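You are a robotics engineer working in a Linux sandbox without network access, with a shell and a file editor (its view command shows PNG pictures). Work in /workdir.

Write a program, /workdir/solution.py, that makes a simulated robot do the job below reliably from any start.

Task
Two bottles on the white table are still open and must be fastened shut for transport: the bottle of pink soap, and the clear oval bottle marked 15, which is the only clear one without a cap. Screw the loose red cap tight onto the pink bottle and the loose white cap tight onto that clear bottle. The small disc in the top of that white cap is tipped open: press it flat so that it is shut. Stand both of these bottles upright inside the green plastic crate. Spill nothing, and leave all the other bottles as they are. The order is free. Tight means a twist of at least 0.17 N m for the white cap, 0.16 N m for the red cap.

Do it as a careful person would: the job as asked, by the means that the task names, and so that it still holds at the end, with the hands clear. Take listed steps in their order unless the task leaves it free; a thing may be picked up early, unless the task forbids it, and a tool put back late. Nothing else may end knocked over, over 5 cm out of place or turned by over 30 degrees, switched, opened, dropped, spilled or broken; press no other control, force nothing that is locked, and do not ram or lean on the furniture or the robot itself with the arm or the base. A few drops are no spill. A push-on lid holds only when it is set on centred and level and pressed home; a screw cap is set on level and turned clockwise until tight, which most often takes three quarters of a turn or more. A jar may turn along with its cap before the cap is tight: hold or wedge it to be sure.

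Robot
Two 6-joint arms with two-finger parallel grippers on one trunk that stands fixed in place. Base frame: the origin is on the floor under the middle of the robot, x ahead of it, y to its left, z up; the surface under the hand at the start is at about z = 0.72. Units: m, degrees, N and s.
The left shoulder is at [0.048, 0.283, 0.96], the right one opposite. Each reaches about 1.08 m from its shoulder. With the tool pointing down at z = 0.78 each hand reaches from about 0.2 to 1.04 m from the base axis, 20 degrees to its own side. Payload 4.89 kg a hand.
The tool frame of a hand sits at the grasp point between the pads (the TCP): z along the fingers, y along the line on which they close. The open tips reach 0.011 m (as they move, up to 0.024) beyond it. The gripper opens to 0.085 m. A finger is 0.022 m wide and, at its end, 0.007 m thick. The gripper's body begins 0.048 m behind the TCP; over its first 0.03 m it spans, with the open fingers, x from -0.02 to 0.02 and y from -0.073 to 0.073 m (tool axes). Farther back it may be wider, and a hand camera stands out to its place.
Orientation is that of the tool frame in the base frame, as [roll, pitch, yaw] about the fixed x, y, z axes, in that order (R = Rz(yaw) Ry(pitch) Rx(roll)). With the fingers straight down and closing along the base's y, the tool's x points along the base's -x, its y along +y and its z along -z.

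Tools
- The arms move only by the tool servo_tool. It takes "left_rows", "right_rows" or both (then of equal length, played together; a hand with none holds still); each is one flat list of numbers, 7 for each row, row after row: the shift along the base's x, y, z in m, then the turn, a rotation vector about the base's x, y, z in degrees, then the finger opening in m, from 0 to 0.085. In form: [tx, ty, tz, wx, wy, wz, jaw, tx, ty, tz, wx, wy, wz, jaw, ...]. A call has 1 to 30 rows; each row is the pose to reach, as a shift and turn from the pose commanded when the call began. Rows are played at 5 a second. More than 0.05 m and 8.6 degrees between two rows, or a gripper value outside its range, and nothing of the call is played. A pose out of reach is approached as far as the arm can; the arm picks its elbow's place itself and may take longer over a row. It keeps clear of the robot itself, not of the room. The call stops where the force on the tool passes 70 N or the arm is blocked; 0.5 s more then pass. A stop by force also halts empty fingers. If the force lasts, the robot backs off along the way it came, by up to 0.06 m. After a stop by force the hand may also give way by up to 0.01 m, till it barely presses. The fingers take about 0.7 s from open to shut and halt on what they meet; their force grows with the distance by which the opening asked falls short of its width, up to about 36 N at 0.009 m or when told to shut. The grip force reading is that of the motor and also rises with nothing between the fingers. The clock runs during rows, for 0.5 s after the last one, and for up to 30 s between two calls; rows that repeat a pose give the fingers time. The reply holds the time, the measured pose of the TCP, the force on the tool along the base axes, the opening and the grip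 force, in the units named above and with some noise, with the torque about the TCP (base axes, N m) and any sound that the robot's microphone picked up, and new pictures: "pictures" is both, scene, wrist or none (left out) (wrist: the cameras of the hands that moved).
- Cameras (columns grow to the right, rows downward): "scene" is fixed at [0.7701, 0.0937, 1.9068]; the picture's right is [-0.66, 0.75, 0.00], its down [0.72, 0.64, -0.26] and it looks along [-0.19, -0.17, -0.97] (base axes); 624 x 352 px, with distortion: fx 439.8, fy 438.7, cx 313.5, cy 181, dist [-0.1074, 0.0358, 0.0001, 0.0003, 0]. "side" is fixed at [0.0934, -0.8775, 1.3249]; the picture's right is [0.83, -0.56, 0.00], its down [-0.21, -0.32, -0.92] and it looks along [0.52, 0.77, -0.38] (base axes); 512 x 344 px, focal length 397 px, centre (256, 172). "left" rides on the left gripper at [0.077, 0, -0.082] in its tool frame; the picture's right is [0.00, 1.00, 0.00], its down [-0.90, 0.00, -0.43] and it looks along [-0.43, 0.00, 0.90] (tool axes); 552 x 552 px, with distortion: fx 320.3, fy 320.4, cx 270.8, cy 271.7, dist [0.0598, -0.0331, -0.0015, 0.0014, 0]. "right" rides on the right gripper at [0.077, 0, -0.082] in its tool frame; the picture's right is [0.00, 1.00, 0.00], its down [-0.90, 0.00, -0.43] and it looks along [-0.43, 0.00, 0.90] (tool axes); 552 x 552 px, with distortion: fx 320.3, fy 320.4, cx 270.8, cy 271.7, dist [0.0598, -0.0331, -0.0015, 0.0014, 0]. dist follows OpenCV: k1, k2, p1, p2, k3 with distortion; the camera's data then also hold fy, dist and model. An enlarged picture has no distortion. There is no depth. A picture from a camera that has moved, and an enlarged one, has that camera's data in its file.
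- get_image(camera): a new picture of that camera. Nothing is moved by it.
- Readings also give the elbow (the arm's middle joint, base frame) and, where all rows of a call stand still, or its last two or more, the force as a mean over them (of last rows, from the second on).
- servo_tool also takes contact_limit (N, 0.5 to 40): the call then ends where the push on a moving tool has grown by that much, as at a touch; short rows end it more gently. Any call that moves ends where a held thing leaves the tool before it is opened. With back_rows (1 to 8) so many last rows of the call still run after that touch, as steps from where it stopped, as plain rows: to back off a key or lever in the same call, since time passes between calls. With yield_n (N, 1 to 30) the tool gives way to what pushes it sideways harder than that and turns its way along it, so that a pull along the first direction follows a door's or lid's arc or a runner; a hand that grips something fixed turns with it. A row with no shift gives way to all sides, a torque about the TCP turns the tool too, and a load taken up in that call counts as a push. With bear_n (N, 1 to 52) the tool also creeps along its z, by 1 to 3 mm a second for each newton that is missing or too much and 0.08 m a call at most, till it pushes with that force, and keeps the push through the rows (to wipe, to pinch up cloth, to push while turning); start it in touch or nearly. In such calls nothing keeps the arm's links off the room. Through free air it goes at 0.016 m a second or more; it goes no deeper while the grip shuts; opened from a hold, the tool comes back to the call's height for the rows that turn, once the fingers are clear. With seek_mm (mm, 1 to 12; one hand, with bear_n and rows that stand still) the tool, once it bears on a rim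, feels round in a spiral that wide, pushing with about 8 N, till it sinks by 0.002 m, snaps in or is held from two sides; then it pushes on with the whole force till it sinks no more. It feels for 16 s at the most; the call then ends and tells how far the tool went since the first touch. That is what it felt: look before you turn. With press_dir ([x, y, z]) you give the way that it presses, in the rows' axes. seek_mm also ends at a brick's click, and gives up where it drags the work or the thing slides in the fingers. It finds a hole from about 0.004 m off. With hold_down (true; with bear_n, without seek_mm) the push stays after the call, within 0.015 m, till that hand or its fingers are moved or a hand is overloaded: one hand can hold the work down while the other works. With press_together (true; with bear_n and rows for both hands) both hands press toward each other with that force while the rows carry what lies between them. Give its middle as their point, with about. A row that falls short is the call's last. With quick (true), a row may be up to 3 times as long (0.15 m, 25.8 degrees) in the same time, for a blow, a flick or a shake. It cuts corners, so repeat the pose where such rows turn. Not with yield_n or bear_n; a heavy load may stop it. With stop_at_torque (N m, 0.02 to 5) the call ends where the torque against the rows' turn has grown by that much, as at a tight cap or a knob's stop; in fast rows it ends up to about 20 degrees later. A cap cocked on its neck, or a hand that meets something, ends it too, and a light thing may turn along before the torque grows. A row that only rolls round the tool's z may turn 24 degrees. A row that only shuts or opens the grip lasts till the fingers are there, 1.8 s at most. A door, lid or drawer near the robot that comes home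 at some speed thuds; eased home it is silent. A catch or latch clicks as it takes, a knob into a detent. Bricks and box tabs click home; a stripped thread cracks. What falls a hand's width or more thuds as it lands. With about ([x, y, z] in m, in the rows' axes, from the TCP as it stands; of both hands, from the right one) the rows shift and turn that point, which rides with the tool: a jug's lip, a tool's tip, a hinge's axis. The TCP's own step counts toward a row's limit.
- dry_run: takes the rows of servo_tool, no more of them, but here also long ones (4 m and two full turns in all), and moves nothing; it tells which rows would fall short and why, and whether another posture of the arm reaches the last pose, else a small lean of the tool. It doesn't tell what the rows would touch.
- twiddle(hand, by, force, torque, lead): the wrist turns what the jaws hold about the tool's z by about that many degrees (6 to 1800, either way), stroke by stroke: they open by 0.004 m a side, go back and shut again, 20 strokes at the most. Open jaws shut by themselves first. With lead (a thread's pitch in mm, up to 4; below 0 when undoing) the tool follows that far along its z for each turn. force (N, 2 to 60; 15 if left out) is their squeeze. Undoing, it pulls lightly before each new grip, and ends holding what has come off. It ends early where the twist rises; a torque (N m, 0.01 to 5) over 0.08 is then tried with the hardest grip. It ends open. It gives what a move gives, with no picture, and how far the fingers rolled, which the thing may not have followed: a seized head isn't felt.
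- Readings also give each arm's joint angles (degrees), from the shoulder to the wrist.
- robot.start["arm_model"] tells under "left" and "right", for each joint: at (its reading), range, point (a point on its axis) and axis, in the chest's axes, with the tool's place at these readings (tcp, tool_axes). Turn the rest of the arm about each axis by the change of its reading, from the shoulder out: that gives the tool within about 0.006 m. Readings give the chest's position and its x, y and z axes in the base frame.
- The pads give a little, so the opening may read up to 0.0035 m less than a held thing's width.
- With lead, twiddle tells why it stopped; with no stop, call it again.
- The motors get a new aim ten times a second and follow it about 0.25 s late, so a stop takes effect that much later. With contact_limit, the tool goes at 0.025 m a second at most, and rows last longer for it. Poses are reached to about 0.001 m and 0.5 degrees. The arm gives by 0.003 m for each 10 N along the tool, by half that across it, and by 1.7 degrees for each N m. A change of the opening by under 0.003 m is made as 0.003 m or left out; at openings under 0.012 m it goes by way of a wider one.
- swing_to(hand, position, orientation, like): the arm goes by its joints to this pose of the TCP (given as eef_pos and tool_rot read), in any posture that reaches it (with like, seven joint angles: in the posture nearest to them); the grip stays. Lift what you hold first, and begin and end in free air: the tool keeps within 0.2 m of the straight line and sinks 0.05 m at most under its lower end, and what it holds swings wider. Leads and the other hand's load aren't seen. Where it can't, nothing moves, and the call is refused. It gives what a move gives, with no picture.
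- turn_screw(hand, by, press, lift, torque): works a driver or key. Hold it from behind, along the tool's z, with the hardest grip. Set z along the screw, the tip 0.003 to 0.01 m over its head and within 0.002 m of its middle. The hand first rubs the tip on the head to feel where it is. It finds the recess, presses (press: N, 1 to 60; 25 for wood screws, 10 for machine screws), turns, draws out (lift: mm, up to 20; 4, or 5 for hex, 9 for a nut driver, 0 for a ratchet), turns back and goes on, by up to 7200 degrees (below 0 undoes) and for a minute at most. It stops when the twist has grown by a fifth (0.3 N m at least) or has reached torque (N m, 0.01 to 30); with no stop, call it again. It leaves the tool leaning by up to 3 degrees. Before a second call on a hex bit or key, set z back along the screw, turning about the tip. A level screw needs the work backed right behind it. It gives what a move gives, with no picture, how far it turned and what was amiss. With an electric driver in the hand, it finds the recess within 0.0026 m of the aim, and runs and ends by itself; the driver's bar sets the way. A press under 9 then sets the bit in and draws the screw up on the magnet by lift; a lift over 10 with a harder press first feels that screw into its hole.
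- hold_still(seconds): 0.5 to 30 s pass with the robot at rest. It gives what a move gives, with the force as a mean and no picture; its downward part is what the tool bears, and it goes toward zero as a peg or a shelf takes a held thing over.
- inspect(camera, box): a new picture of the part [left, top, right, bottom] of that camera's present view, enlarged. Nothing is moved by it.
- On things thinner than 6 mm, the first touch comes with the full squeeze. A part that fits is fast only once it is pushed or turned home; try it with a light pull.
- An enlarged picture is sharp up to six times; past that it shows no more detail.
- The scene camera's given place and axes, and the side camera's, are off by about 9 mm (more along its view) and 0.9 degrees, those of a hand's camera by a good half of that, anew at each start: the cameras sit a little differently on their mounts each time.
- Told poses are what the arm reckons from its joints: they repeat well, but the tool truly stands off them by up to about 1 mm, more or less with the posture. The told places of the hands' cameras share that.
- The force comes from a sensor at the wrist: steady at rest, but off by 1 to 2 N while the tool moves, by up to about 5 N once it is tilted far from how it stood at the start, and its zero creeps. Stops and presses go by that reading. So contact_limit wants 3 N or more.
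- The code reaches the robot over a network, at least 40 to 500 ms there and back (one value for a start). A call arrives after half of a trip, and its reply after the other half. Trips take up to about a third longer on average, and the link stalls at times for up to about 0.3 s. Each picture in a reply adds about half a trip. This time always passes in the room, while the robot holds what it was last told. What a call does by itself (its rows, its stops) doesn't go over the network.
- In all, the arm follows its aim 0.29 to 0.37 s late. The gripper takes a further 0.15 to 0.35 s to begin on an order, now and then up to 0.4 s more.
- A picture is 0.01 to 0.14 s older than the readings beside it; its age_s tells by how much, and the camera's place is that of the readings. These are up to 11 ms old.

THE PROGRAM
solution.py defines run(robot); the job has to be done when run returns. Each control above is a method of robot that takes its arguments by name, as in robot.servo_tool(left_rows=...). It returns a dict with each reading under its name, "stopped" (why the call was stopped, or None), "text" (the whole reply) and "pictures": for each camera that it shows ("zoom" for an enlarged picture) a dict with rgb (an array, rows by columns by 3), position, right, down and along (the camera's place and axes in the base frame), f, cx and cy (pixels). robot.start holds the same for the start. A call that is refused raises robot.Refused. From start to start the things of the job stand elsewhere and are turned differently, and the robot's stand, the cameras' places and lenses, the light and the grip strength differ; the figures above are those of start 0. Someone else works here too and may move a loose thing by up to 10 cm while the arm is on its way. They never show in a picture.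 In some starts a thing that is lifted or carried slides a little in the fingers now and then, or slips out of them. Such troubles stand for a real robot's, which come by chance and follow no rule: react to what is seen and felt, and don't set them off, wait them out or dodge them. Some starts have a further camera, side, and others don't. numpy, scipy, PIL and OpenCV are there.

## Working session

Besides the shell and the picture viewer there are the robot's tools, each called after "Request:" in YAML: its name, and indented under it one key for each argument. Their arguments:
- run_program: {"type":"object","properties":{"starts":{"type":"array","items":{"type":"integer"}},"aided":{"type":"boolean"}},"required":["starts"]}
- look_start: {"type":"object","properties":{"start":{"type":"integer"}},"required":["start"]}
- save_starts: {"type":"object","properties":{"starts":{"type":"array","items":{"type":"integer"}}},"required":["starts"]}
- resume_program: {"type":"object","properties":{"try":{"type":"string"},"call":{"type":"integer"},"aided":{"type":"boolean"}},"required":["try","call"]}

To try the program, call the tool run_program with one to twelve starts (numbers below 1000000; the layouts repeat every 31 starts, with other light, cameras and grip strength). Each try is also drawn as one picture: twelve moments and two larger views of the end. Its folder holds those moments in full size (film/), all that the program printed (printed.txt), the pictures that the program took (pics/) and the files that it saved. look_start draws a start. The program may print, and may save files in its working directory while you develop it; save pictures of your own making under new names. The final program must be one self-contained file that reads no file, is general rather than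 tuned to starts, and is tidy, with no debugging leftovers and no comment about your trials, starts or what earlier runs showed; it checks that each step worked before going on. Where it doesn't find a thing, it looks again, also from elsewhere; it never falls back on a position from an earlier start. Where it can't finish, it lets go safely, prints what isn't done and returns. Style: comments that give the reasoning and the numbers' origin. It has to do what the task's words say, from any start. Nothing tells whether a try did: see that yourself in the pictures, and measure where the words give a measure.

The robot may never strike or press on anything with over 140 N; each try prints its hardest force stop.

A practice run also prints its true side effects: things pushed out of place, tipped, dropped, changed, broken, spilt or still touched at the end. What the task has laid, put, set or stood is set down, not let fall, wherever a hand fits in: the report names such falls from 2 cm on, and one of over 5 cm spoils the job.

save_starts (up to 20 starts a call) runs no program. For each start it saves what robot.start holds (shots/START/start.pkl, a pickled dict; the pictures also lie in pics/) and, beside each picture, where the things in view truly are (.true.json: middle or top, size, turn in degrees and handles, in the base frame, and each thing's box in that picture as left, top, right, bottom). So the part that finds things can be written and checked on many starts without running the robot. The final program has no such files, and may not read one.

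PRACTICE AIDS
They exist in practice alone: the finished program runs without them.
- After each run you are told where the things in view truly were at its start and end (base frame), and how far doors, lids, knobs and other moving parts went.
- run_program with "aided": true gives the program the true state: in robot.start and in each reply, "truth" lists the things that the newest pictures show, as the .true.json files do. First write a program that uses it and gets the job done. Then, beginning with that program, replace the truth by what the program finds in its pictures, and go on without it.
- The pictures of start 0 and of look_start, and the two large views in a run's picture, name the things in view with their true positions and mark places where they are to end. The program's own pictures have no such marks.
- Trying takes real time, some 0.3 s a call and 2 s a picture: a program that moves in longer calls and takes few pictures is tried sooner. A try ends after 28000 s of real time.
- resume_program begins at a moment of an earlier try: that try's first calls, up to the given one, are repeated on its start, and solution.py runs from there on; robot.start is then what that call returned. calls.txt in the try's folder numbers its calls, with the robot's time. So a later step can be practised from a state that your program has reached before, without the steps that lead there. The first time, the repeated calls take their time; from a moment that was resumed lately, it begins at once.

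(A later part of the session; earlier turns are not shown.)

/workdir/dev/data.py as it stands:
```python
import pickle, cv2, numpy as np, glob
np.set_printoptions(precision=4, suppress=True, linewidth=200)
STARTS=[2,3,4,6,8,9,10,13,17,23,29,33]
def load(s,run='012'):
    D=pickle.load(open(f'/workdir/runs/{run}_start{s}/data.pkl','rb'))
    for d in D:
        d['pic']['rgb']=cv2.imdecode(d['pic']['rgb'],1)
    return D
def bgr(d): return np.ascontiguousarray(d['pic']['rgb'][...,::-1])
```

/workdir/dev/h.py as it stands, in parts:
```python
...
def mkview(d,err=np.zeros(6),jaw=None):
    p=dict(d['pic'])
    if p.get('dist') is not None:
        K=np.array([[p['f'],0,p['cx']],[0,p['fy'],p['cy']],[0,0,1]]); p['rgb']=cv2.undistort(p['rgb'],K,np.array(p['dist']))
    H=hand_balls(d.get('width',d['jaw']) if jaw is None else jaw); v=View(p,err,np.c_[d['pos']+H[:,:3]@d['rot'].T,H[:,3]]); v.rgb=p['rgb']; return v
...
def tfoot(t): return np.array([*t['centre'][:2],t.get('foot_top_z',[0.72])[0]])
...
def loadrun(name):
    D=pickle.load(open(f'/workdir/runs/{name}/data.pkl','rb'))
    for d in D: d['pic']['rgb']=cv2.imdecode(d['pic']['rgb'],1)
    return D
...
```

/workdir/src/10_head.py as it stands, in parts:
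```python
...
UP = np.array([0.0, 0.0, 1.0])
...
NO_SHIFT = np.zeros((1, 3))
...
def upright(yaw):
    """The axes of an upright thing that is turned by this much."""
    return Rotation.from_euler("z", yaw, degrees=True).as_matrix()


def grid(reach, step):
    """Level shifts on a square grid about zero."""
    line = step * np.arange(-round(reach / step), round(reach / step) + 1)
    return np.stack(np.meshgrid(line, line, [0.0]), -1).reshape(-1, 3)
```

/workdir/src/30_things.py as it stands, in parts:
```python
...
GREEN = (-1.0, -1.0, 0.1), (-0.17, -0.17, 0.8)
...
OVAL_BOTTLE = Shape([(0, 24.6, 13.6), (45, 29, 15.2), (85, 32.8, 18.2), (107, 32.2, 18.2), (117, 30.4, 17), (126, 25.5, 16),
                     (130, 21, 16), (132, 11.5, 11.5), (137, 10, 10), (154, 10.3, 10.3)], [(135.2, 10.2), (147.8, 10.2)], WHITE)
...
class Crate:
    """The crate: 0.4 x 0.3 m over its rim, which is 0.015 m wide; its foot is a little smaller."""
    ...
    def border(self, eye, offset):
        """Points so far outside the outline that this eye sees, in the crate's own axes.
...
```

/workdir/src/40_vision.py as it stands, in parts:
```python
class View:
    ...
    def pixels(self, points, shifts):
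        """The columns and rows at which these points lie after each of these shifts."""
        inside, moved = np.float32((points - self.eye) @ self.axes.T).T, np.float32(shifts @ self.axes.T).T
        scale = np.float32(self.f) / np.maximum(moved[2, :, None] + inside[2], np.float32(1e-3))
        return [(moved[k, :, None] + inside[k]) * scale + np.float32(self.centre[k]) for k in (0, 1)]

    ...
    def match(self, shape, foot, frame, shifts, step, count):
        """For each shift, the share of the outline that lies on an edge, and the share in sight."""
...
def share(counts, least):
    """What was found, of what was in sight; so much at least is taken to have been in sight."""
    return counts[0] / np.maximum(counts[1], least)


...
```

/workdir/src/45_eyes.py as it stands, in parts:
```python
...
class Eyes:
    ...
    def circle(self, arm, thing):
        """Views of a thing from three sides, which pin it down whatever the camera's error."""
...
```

View /workdir/dev/m1.png

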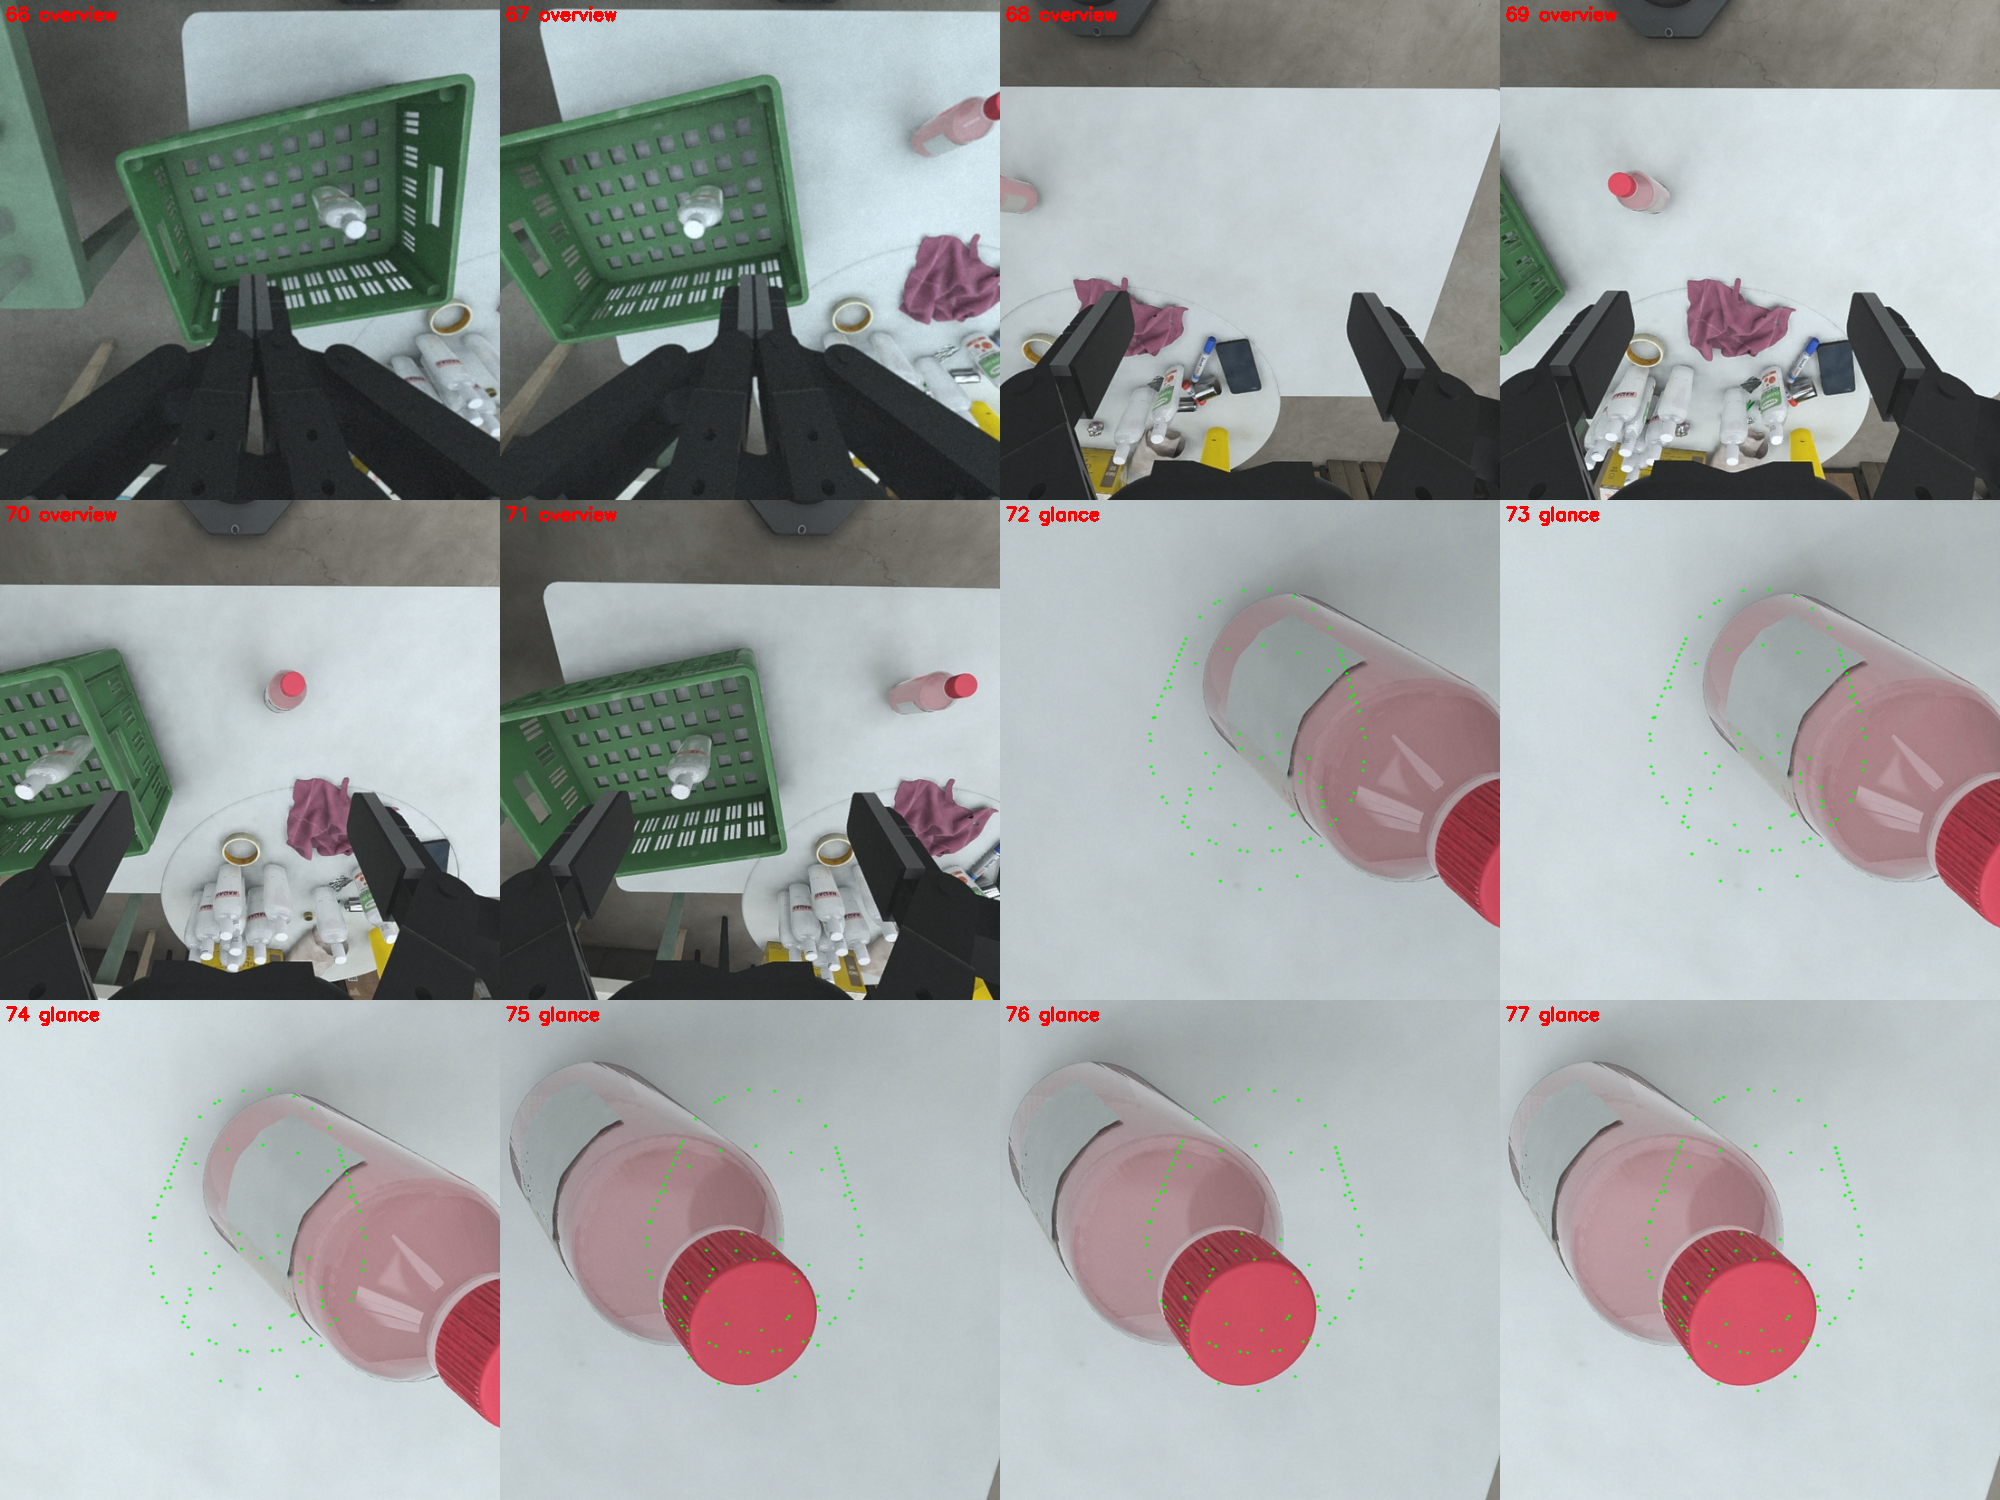

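```bash
cd /workdir/dev; grep -v "pic " ../runs/018_start119/log.txt | awk '$1>118 && $1<275' | cut -c1-110 | grep -v "glance.*bottle\|circle\|bare\|red cap"; cat > t15.py <<'E'
from h import *
ims=[]
for run,idx in (('018_start124',[0,1,2,3]),('018_start119',[42,43,44,45,46,47,25]),('018_start115',[25])):
    D=loadrun(run)
    for i in idx:
        d=D[i]; v=mkview(d,d['err']); im=np.ascontiguousarray(v.rgb[...,::-1])
        im=cv2.resize(im,(500,500)); cv2.putText(im,f"{run[-3:]} {i} {d['tag']}",(5,20),0,0.6,(0,0,255),2); ims.append(im)
cv2.imwrite('m1.png',np.vstack([np.hstack(ims[k:k+4]) for k in range(0,len(ims),4)]))
E
python3 t15.py; grep "round" ../runs/018_start11[59]/log.txt | head -20
```

```text
 118.8 round oval bottle 0.65 [-0.116 -0.1    0.   ]
 118.8 TROUBLE the oval bottle has been moved [ 0.4992  0.2218  0.9595 -8.1979 -0.3   ] [ 0.3497 -0.5503  1.20
 139.7 crate 0.43 [ 0.714 -0.352  0.72 ] 93.0
 139.7 candidate pink bottle [0.5456 0.0119 0.72  ] [0. 0. 1.]
 150.0 candidate oval bottle [0.5836 0.3231 0.72  ] [0. 0. 1.]
 159.0 candidate white cap [0.4994 0.2215 0.72  ] [0. 0. 1.]
 161.2 glance left white cap 0.85 [-0.1  0.1 -1. ] 7.0
 163.6 glance left white cap 0.8 [ 0.1  0.1 -1. ] 0.4
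 165.9 glance left white cap 0.76 [-0.5 -1.  -4.9] 0.3
 165.9 crate 0.43 [ 0.714 -0.352  0.72 ] 93.0
 165.9 pick white cap [ 0.4995  0.2215  0.7515 -8.1626  0.    ] room 0.054
 169.3 round oval bottle 0.66 [-0.116 -0.1    0.   ]
 169.3 TROUBLE the oval bottle has been moved [ 0.4995  0.2213  0.9602 -8.2    -0.6   ] [ 0.3508 -0.5493  1.20
 185.7 crate 0.34 [ 0.716 -0.352  0.72 ] 93.0
 185.7 TROUBLE the green crate was not found [ 0.4    -0.2395  1.1206  0.0003 -0.1   ] [ 0.3495 -0.5495  1.200
 211.8 crate 0.37 [ 0.726 -0.35   0.72 ] 93.0
 211.8 likely pink bottle 0.62
 211.8 candidate pink bottle [0.544 0.01  0.72 ] [0. 0. 1.]
 226.1 likely oval bottle 0.39
 226.1 candidate oval bottle [0.58  0.322 0.72 ] [0. 0. 1.]
 246.2 likely white cap 0.66
 246.2 candidate white cap [0.4292 0.63   0.7329] [-1.  0.  0.]
 258.6 glance left white cap 0.16 [-22.  -16.7   9.6] 7.0
 258.6 glance left white cap 0.16 [-21.8 -16.7  10.1] 7.0
 258.6 glance left white cap 0.15 [-21.8 -15.8  10.1] 7.0
 258.6 likely white cap 0.65
 258.6 candidate white cap [0.4292 0.358  0.7329] [-1.  0.  0.]
 262.6 glance left white cap 0.17 [  5.1 -22.1  -7.2] 7.0
 262.6 glance left white cap 0.17 [-22.9   5.6   8.9] 7.0
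 262.6 glance left white cap 0.16 [ 7.2 18.7  3.6] 7.0
 262.6 likely white cap 0.65
 262.6 candidate white cap [0.4292 0.19   0.7329] [-1.  0.  0.]
 265.2 glance left white cap 0.23 [-23.7   4.6   2.5] 7.0
 265.2 glance left white cap 0.24 [-24.   -1.1   0.8] 7.0
 265.2 glance left white cap 0.25 [-24.   -1.1   0.8] 7.0
 265.2 likely white cap 0.65
 265.2 candidate white cap [0.4292 0.31   0.7329] [-1.  0.  0.]
 267.6 glance left white cap 0.17 [-24.3   0.1   0.9] 7.0
 267.6 glance left white cap 0.17 [-23.2   7.    6.9] 7.0
 267.6 glance left white cap 0.18 [-23.2   8.2   6.8] 7.0
 267.6 likely white cap 0.64
 267.6 candidate white cap [0.4292 0.422  0.7329] [-1.  0.  0.]
 270.3 glance left white cap 0.19 [-23.5   1.2   5.6] 7.0
 270.3 glance left white cap 0.18 [-24.4  -6.7   0.4] 7.0
 270.3 glance left white cap 0.2 [-23.3  -0.6   8.5] 7.0
 270.3 likely white cap 0.64
 270.3 TROUBLE the white cap was not found [  0.4166   0.422    0.971  142.5003   0.1   ] [ 0.3501 -0.5492  1.
../runs/018_start115/log.txt:  55.6 pic 16 look_round
../runs/018_start115/log.txt:  55.6 round oval bottle 0.35 [ 0.04  -0.124  0.   ]
../runs/018_start115/log.txt: 123.2 pic 25 look_round
../runs/018_start115/log.txt: 123.2 round oval bottle 0.73 [ 0.032 -0.076  0.   ]
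../runs/018_start115/log.txt: 172.2 pic 41 look_round
../runs/018_start115/log.txt: 172.2 round oval bottle 0.7 [ 0.032 -0.08   0.   ]
../runs/018_start115/log.txt: 221.9 pic 57 look_round
../runs/018_start115/log.txt: 221.9 round oval bottle 0.71 [ 0.032 -0.08   0.   ]
../runs/018_start115/log.txt: 274.0 pic 73 look_round
../runs/018_start115/log.txt: 274.0 round oval bottle 0.73 [ 0.032 -0.08   0.   ]
../runs/018_start115/log.txt: 325.9 pic 89 look_round
../runs/018_start115/log.txt: 325.9 round oval bottle 0.72 [ 0.032 -0.08   0.   ]
../runs/018_start115/log.txt: 372.4 pic 105 look_round
../runs/018_start115/log.txt: 372.4 round oval bottle 0.74 [ 0.032 -0.08   0.   ]
../runs/018_start115/log.txt: 419.3 pic 121 look_round
../runs/018_start115/log.txt: 419.3 round oval bottle 0.74 [ 0.032 -0.08   0.   ]
../runs/018_start115/log.txt: 471.0 pic 137 look_round
../runs/018_start115/log.txt: 471.0 round oval bottle 0.7 [ 0.032 -0.08   0.   ]
../runs/018_start115/log.txt: 516.5 pic 153 look_round
../runs/018_start115/log.txt: 516.5 round oval bottle 0.71 [ 0.032 -0.08   0.   ]
```

View /workdir/dev/m1.png

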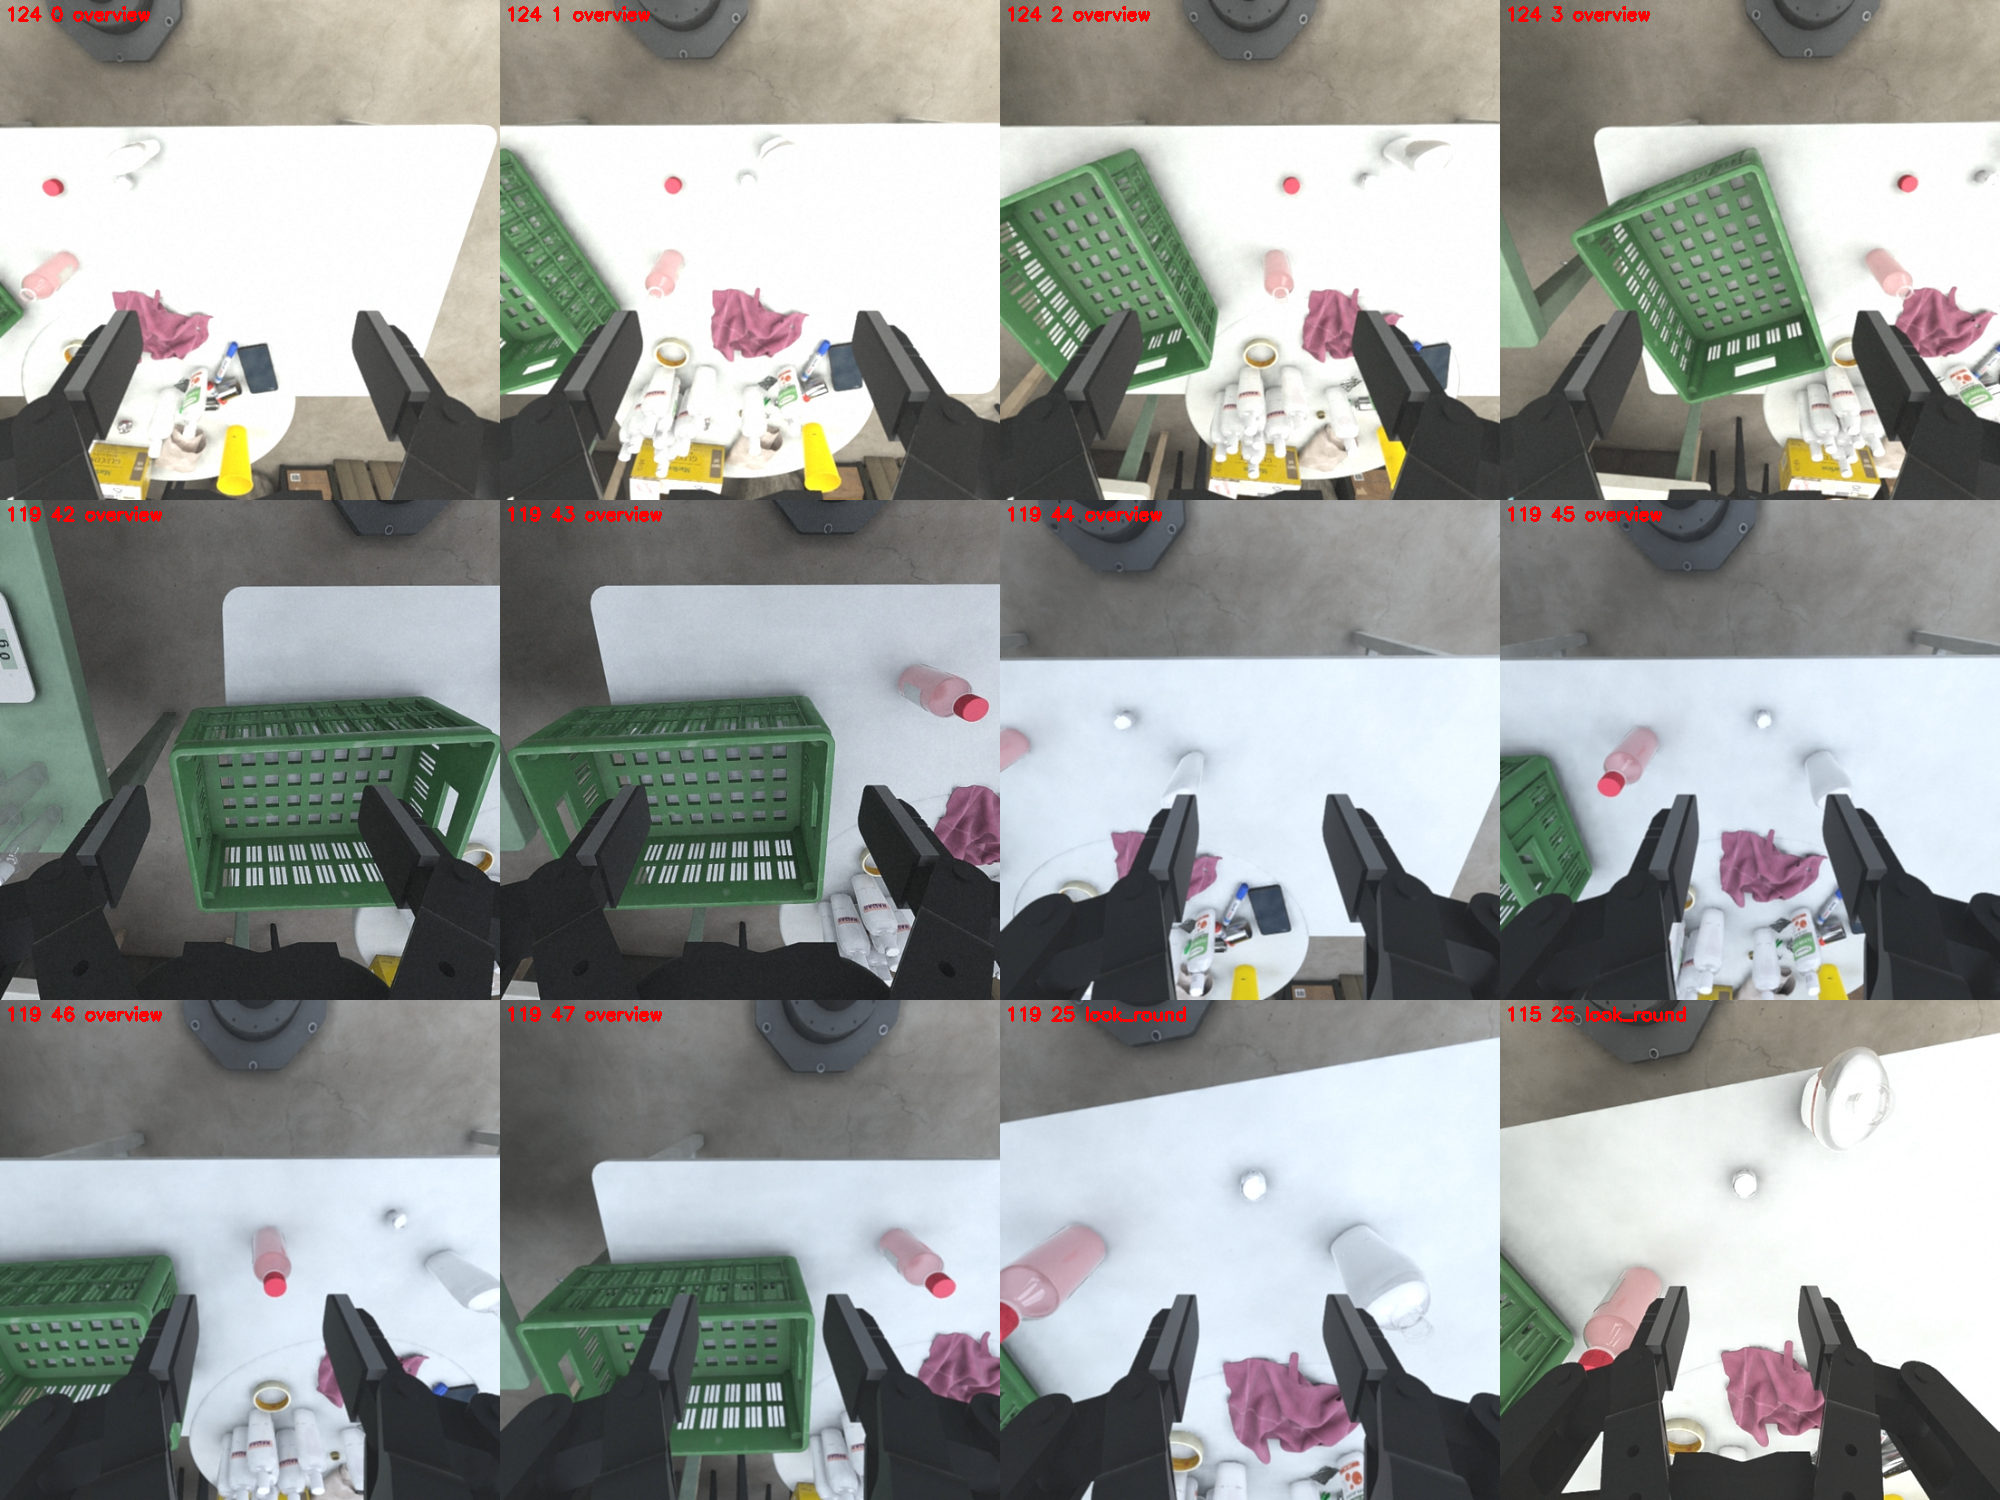

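```bash
cd /workdir/dev; cat > t16.py <<'E'
from h import *
ims=[]
for run,idx in (('018_start119',[42,43,46,47]),('018_start124',[0,1,2,3])):
    D=loadrun(run)
    for i in idx:
        d=D[i]; v=mkview(d,D[-1]['err'] if D[-1]['side']==d['side'] else d['err']); im=np.ascontiguousarray(v.rgb[...,::-1])
        if '119' in run:
            m=cv2.inRange(v.colours,*GREEN)>0; im[m]=(im[m]*0.5+[128,0,128]).astype(np.uint8)
            g=v.colours[(v.colours[...,0]<-0.17)&(v.colours[...,2]<0.8)]; print(np.percentile(g,[5,50,95],axis=0).round(2).tolist())
            t=d['truth']['plastic crate']; C=Crate(); f=np.array([*t['centre'][:2],0.72]); fr=upright(t['yaw'])
            for p in np.squeeze(v.pixels(f+C.border((v.eye-f)@fr,0)@fr.T,NO_SHIFT)).T: cv2.circle(im,(int(p[0]),int(p[1])),2,(0,255,255),-1)
            im=cv2.resize(im,(500,500))
        else:
            t=d['truth']['oil bottle']; f=tfoot(t); c=np.squeeze(v.pixels(f[None]+0.07*UP,NO_SHIFT)).astype(int)
            print([round(float(share(v.match(OVAL_BOTTLE,f,upright(t['yaw']),grid(0.004,0.001),st,100),0.4).max()),2) for st in (0.004,0.002,0.001)])
            im=np.clip((im.astype(float)-200)*4.6,0,255).astype(np.uint8)
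            im=cv2.resize(cv2.getRectSubPix(im,(125,125),(float(c[0]),float(c[1]))),(500,500))
        ims.append(im)
cv2.imwrite('m1.png',np.vstack([np.hstack(ims[k:k+4]) for k in range(0,len(ims),4)]))
for i,d in enumerate(D[:40]): print(i,d['tag'],np.percentile(d['pic']['rgb'][...,1],[50,80]),end='; ')
E
python3 t16.py
```

```text
[[-0.48, -0.44, 0.34], [-0.34, -0.32, 0.47], [-0.2, -0.18, 0.71]]
[[-0.48, -0.44, 0.33], [-0.34, -0.33, 0.45], [-0.21, -0.2, 0.67]]
[[-0.44, -0.4, 0.31], [-0.35, -0.32, 0.41], [-0.23, -0.21, 0.6]]
[[-0.46, -0.43, 0.32], [-0.34, -0.33, 0.43], [-0.21, -0.21, 0.65]]
[0.36, 0.34, 0.34]
[0.15, 0.15, 0.15]
[0.28, 0.27, 0.28]
[0.01, 0.01, 0.01]
0 overview [205. 255.]; 1 overview [200. 255.]; 2 overview [156. 253.]; 3 overview [134. 230.]; 4 glance [254. 255.]; 5 glance [245. 254.]; 6 glance [235. 246.]; 7 glance [254. 255.]; 8 glance [254. 255.]; 9 glance [254. 255.]; 10 glance [105. 176.]; 11 glance [116. 194.]; 12 glance [114. 190.]; 13 glance [205. 245.]; 14 glance [217. 254.]; 15 glance [210. 251.]; 16 glance [253. 255.]; 17 glance [253. 255.]; 18 glance [253. 255.]; 19 glance [203. 244.]; 20 glance [214. 254.]; 21 glance [208. 250.]; 22 glance [128. 193.]; 23 glance [134. 202.]; 24 glance [125. 189.]; 25 overview [111. 169.]; 26 overview [135. 236.]; 27 overview [251. 255.]; 28 overview [236. 255.]; 29 overview [162. 253.]; 30 overview [138. 241.]; 31 glance [253. 255.]; 32 glance [253. 255.]; 33 glance [253. 255.]; 34 glance [254. 255.]; 35 glance [254. 255.]; 36 glance [254. 255.]; 37 glance [121. 195.]; 38 glance [123. 183.]; 39 glance [137. 193.]; 
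```

View /workdir/dev/m1.png

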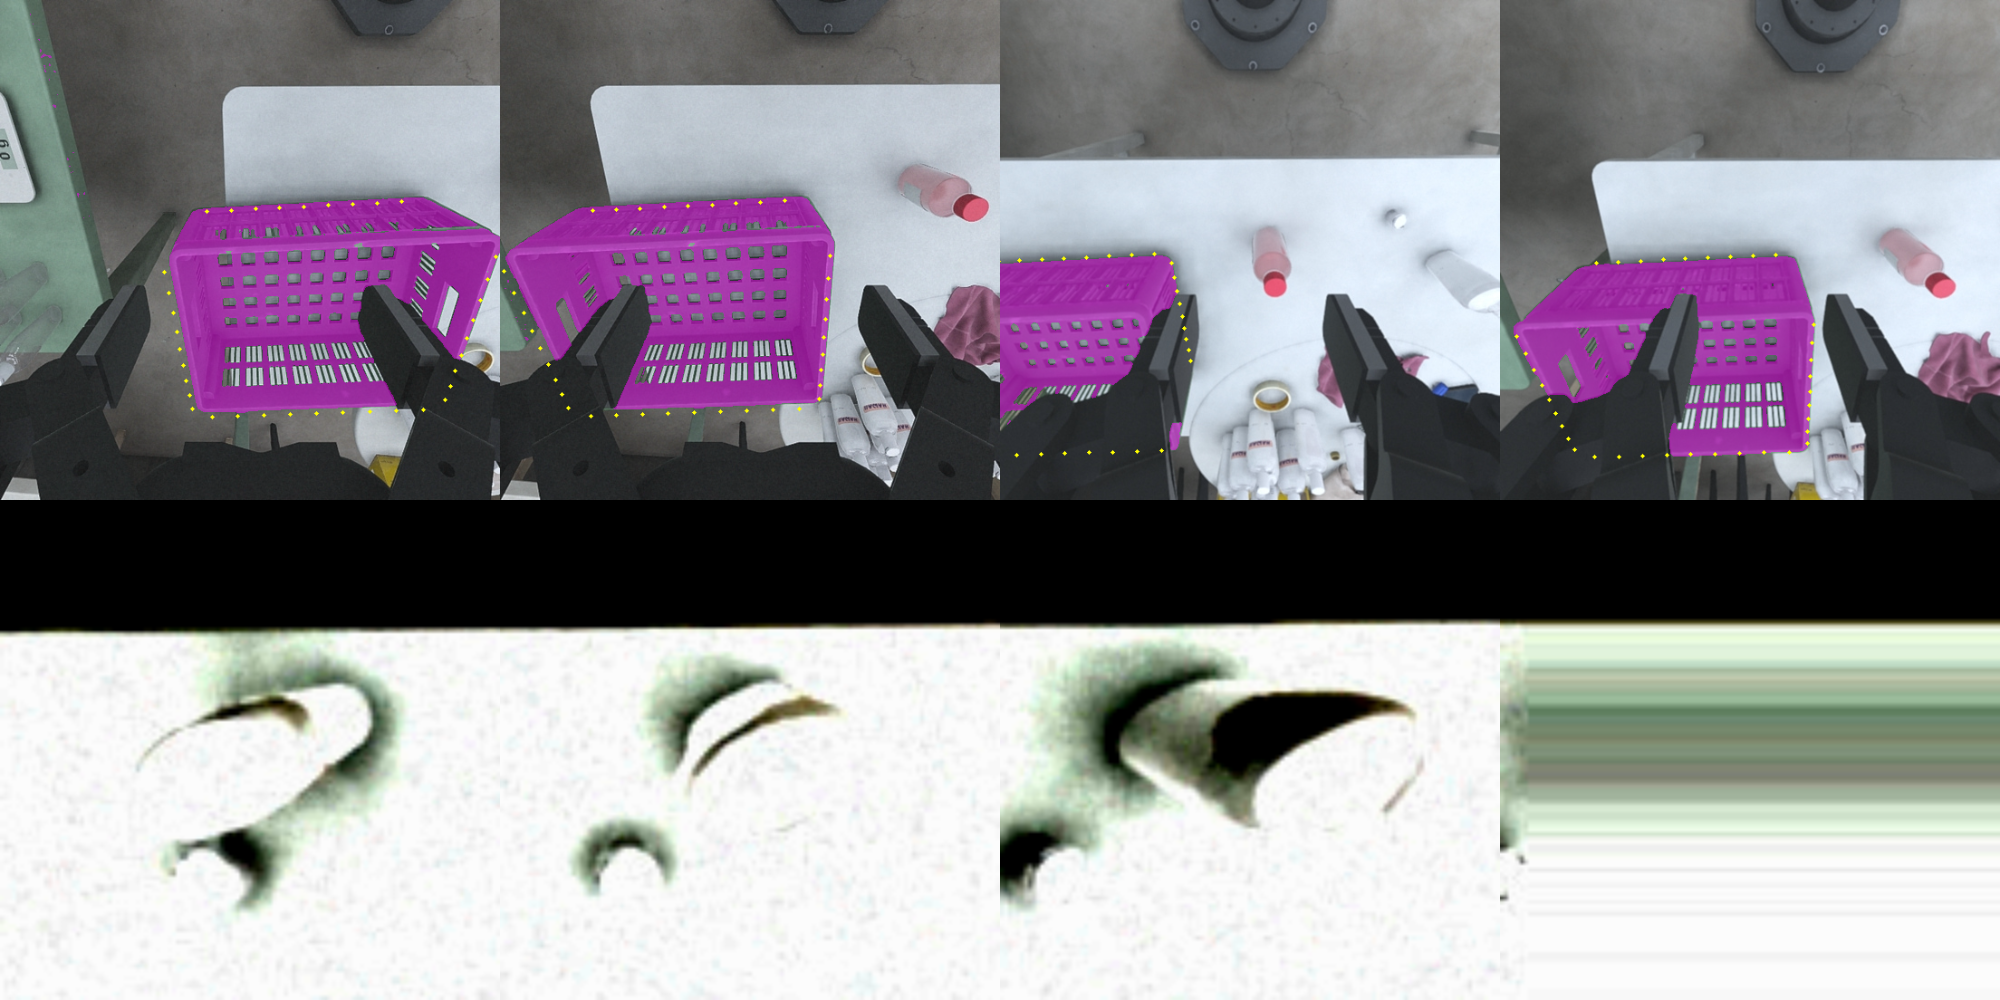

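```bash
cd /workdir/dev; for r in ../runs/018_*; do echo -n "${r: -3} "; awk '/glance/ && ($4=="oval"||$4=="white"){k=$3 substr($4,1,1); if($6>0.3){n[k]++; s[k]+=$6; if(!(k in m)||$6<m[k])m[k]=$6}} END{for(k in n) printf "%s n%d mean %.2f min %.2f | ",k,n[k],s[k]/n[k],m[k]; print ""}' $r/log.txt; done; grep "glance.*\(oval\|white\)\|circle\|likely" ../runs/018_start124/log.txt | awk '$1>85' | cut -c1-80 | head -70; python3 - <<'E'
import glob,cv2,numpy as np
r=[]
for d in sorted(glob.glob('/workdir/shots/*/pics'))+sorted(glob.glob('/workdir/runs/01[678]_*/pics')):
    for c in ('left','right'):
        f=sorted(glob.glob(d+f'/000*{c}.png'))
        if f:
            g=cv2.imread(f[0]).min(2); r.append((round(float((g>=250).mean()),2),int(np.percentile(g,92)),d.split('/')[-2],c))
r.sort(reverse=True); print(len(r),r[:25]); print(sorted(x[1] for x in r))
E
```

```text
113 leftw n5 mean 0.77 min 0.66 | righto n15 mean 0.50 min 0.38 | lefto n9 mean 0.61 min 0.49 | 
114 leftw n5 mean 0.76 min 0.62 | righto n12 mean 0.52 min 0.45 | lefto n9 mean 0.57 min 0.44 | 
115 leftw n30 mean 0.79 min 0.73 | lefto n30 mean 0.66 min 0.54 | 
116 leftw n5 mean 0.73 min 0.48 | righto n9 mean 0.52 min 0.46 | lefto n9 mean 0.56 min 0.40 | 
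117 leftw n5 mean 0.77 min 0.67 | righto n9 mean 0.51 min 0.48 | lefto n9 mean 0.59 min 0.43 | 
118 leftw n5 mean 0.76 min 0.67 | righto n12 mean 0.53 min 0.47 | lefto n9 mean 0.58 min 0.48 | 
119 leftw n15 mean 0.80 min 0.76 | lefto n21 mean 0.62 min 0.52 | 
120 leftw n5 mean 0.77 min 0.66 | righto n12 mean 0.49 min 0.42 | lefto n9 mean 0.59 min 0.43 | 
121 leftw n5 mean 0.75 min 0.58 | righto n12 mean 0.54 min 0.47 | lefto n9 mean 0.59 min 0.50 | 
122 leftw n5 mean 0.78 min 0.71 | righto n12 mean 0.53 min 0.43 | lefto n9 mean 0.60 min 0.48 | 
123 leftw n5 mean 0.75 min 0.67 | righto n12 mean 0.52 min 0.43 | lefto n9 mean 0.55 min 0.42 | 
124 leftw n5 mean 0.70 min 0.58 | righto n15 mean 0.48 min 0.32 | lefto n9 mean 0.45 min 0.33 | 
 113.3 circle 0.82126594
 119.8 circle 0.9765938
 119.8 likely oval bottle 0.34
 141.8 glance right oval bottle 0.34 [-34.2  -7.5  19. ] 7.0
 145.2 glance right oval bottle 0.4 [-38.6  -1.6   9.7] 5.7
 148.5 glance right oval bottle 0.32 [-21.9  -9.5  18.8] 0.4
 148.5 circle 0.18829738
 148.5 likely oval bottle 0.33
 158.8 glance left oval bottle 0.33 [ 1.4 -2.1  0.2] 7.0
 161.5 glance left oval bottle 0.47 [-0.6  0.1  4.1] 0.6
 163.9 glance left oval bottle 0.41 [ 0.5 -0.7  1.8] 0.3
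 163.9 circle 0.4058756
 163.9 likely white cap 0.49
 175.9 glance left white cap 0.17 [-15.6   2.1   7. ] 7.0
 175.9 glance left white cap 0.17 [-15.5   1.2   7.5] 7.0
 175.9 glance left white cap 0.18 [-15.2   0.4   8.2] 7.0
 175.9 likely white cap 0.49
 175.9 likely white cap 0.48
 175.9 likely white cap 0.47
 178.4 glance left white cap 0.2 [-24.3  -1.2   1.8] 7.0
 178.4 glance left white cap 0.21 [-24.8  -1.3   0.4] 7.0
 178.4 glance left white cap 0.19 [-24.6  -2.5   0.2] 7.0
 178.4 likely white cap 0.47
 180.7 glance left white cap 0.22 [-23.4   2.9   8.1] 7.0
 180.7 glance left white cap 0.2 [-23.7   2.    5.2] 7.0
 180.7 glance left white cap 0.22 [-24.7   3.5  -0.1] 7.0
 180.7 likely white cap 0.47
 183.4 glance left white cap 0.8 [-1.5 -1.6 -1.3] 7.0
 185.8 glance left white cap 0.78 [ 0.6 -0.2 -0.9] 0.5
 188.2 glance left white cap 0.71 [-0.5 -0.1 -0.9] 0.3
 188.2 circle 0.76747817
 260.1 glance left white cap 0.65 [ 0.8 -0.1 -2.4] 0.2
 262.4 glance left white cap 0.58 [ 0.9  0.4 -0.7] 0.2
 271.2 glance left oval bottle 0.52 [-0.4 -0.1  1.2] 0.2
 284.1 glance left oval bottle 0.44 [-1.1  0.3 -1.4] 2.0
 301.9 glance left oval bottle 0.45 [ 0.4  0.6 -0.3] 3.0
 319.9 glance left oval bottle 0.36 [ 0.9  0.3 -1.5] 3.0
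 339.3 glance left oval bottle 0.45 [-1.1 -0.7 -0.8] 4.0
 346.4 glance left oval bottle 0.62 [ 0.4  0.6 -0.5] 0.6
 360.4 glance right oval bottle 0.51 [ 4.9 -6.4  7.5] 4.0
 363.8 glance right oval bottle 0.44 [-4.7 -1.  -0.5] 4.2
 367.1 glance right oval bottle 0.4 [-0.   0.7  2.2] 0.3
 367.1 circle 0.44847894
 372.8 glance right oval bottle 0.54 [-0.2  0.5 -0.8] 0.2
 418.1 glance right oval bottle 0.52 [ 0.8 -0.   1. ] 2.0
 420.5 glance right oval bottle 0.47 [ 0.3  0.7 -1.6] 0.6
 422.9 glance right oval bottle 0.42 [ 0.2 -0.2 -1.3] 0.3
 422.9 circle 0.47943497
 445.8 glance right oval bottle 0.48 [ 1.8  0.6 -2. ] 4.0
 472.2 glance right oval bottle 0.59 [-0.6  0.3  0.2] 4.0
 592.0 circle 0.6608584
 593.8 glance right oval bottle 0.57 [-0.4  0.3 -0.6] 0.6
 596.1 glance right oval bottle 0.57 [-0.1 -0.1  0.5] 0.5
 598.5 glance right oval bottle 0.64 [ 0.3 -0.3  0.6] 0.3
 598.5 circle 0.5932937
132 [(0.38, 255, '016_start101', 'left'), (0.32, 255, '018_start124', 'left'), (0.23, 255, '018_start113', 'right'), (0.17, 254, '3', 'right'), (0.12, 253, '20', 'right'), (0.11, 253, '37', 'right'), (0.1, 252, '38', 'right'), (0.09, 252, '30', 'right'), (0.09, 250, '5', 'right'), (0.09, 250, '18', 'left'), (0.08, 249, '31', 'right'), (0.07, 249, '34', 'right'), (0.07, 248, '39', 'right'), (0.06, 246, '36', 'left'), (0.06, 244, '9', 'right'), (0.05, 248, '11', 'left'), (0.05, 245, '016_start104', 'right'), (0.04, 248, '34', 'left'), (0.04, 246, '15', 'left'), (0.04, 245, '0', 'right'), (0.04, 243, '8', 'right'), (0.03, 247, '016_start104', 'left'), (0.03, 240, '25', 'right'), (0.02, 245, '018_start114', 'left'), (0.02, 242, '016_start109', 'right')]
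[168, 182, 191, 191, 192, 192, 194, 194, 194, 194, 195, 195, 196, 197, 199, 199, 200, 202, 203, 204, 207, 207, 207, 208, 208, 209, 209, 209, 211, 211, 212, 212, 212, 213, 213, 213, 213, 213, 214, 215, 216, 216, 217, 218, 218, 218, 218, 219, 219, 219, 219, 220, 220, 220, 221, 221, 222, 222, 223, 223, 223, 223, 223, 223, 224, 224, 225, 225, 225, 225, 226, 227, 227, 227, 227, 227, 228, 228, 229, 230, 231, 232, 232, 233, 233, 233, 234, 234, 234, 234, 234, 235, 235, 236, 237, 237, 237, 238, 238, 239, 239, 240, 240, 240, 240, 240, 242, 242, 243, 244, 245, 245, 245, 246, 246, 246, 247, 248, 248, 248, 249, 249, 250, 250, 252, 252, 253, 253, 254, 255, 255, 255]
```

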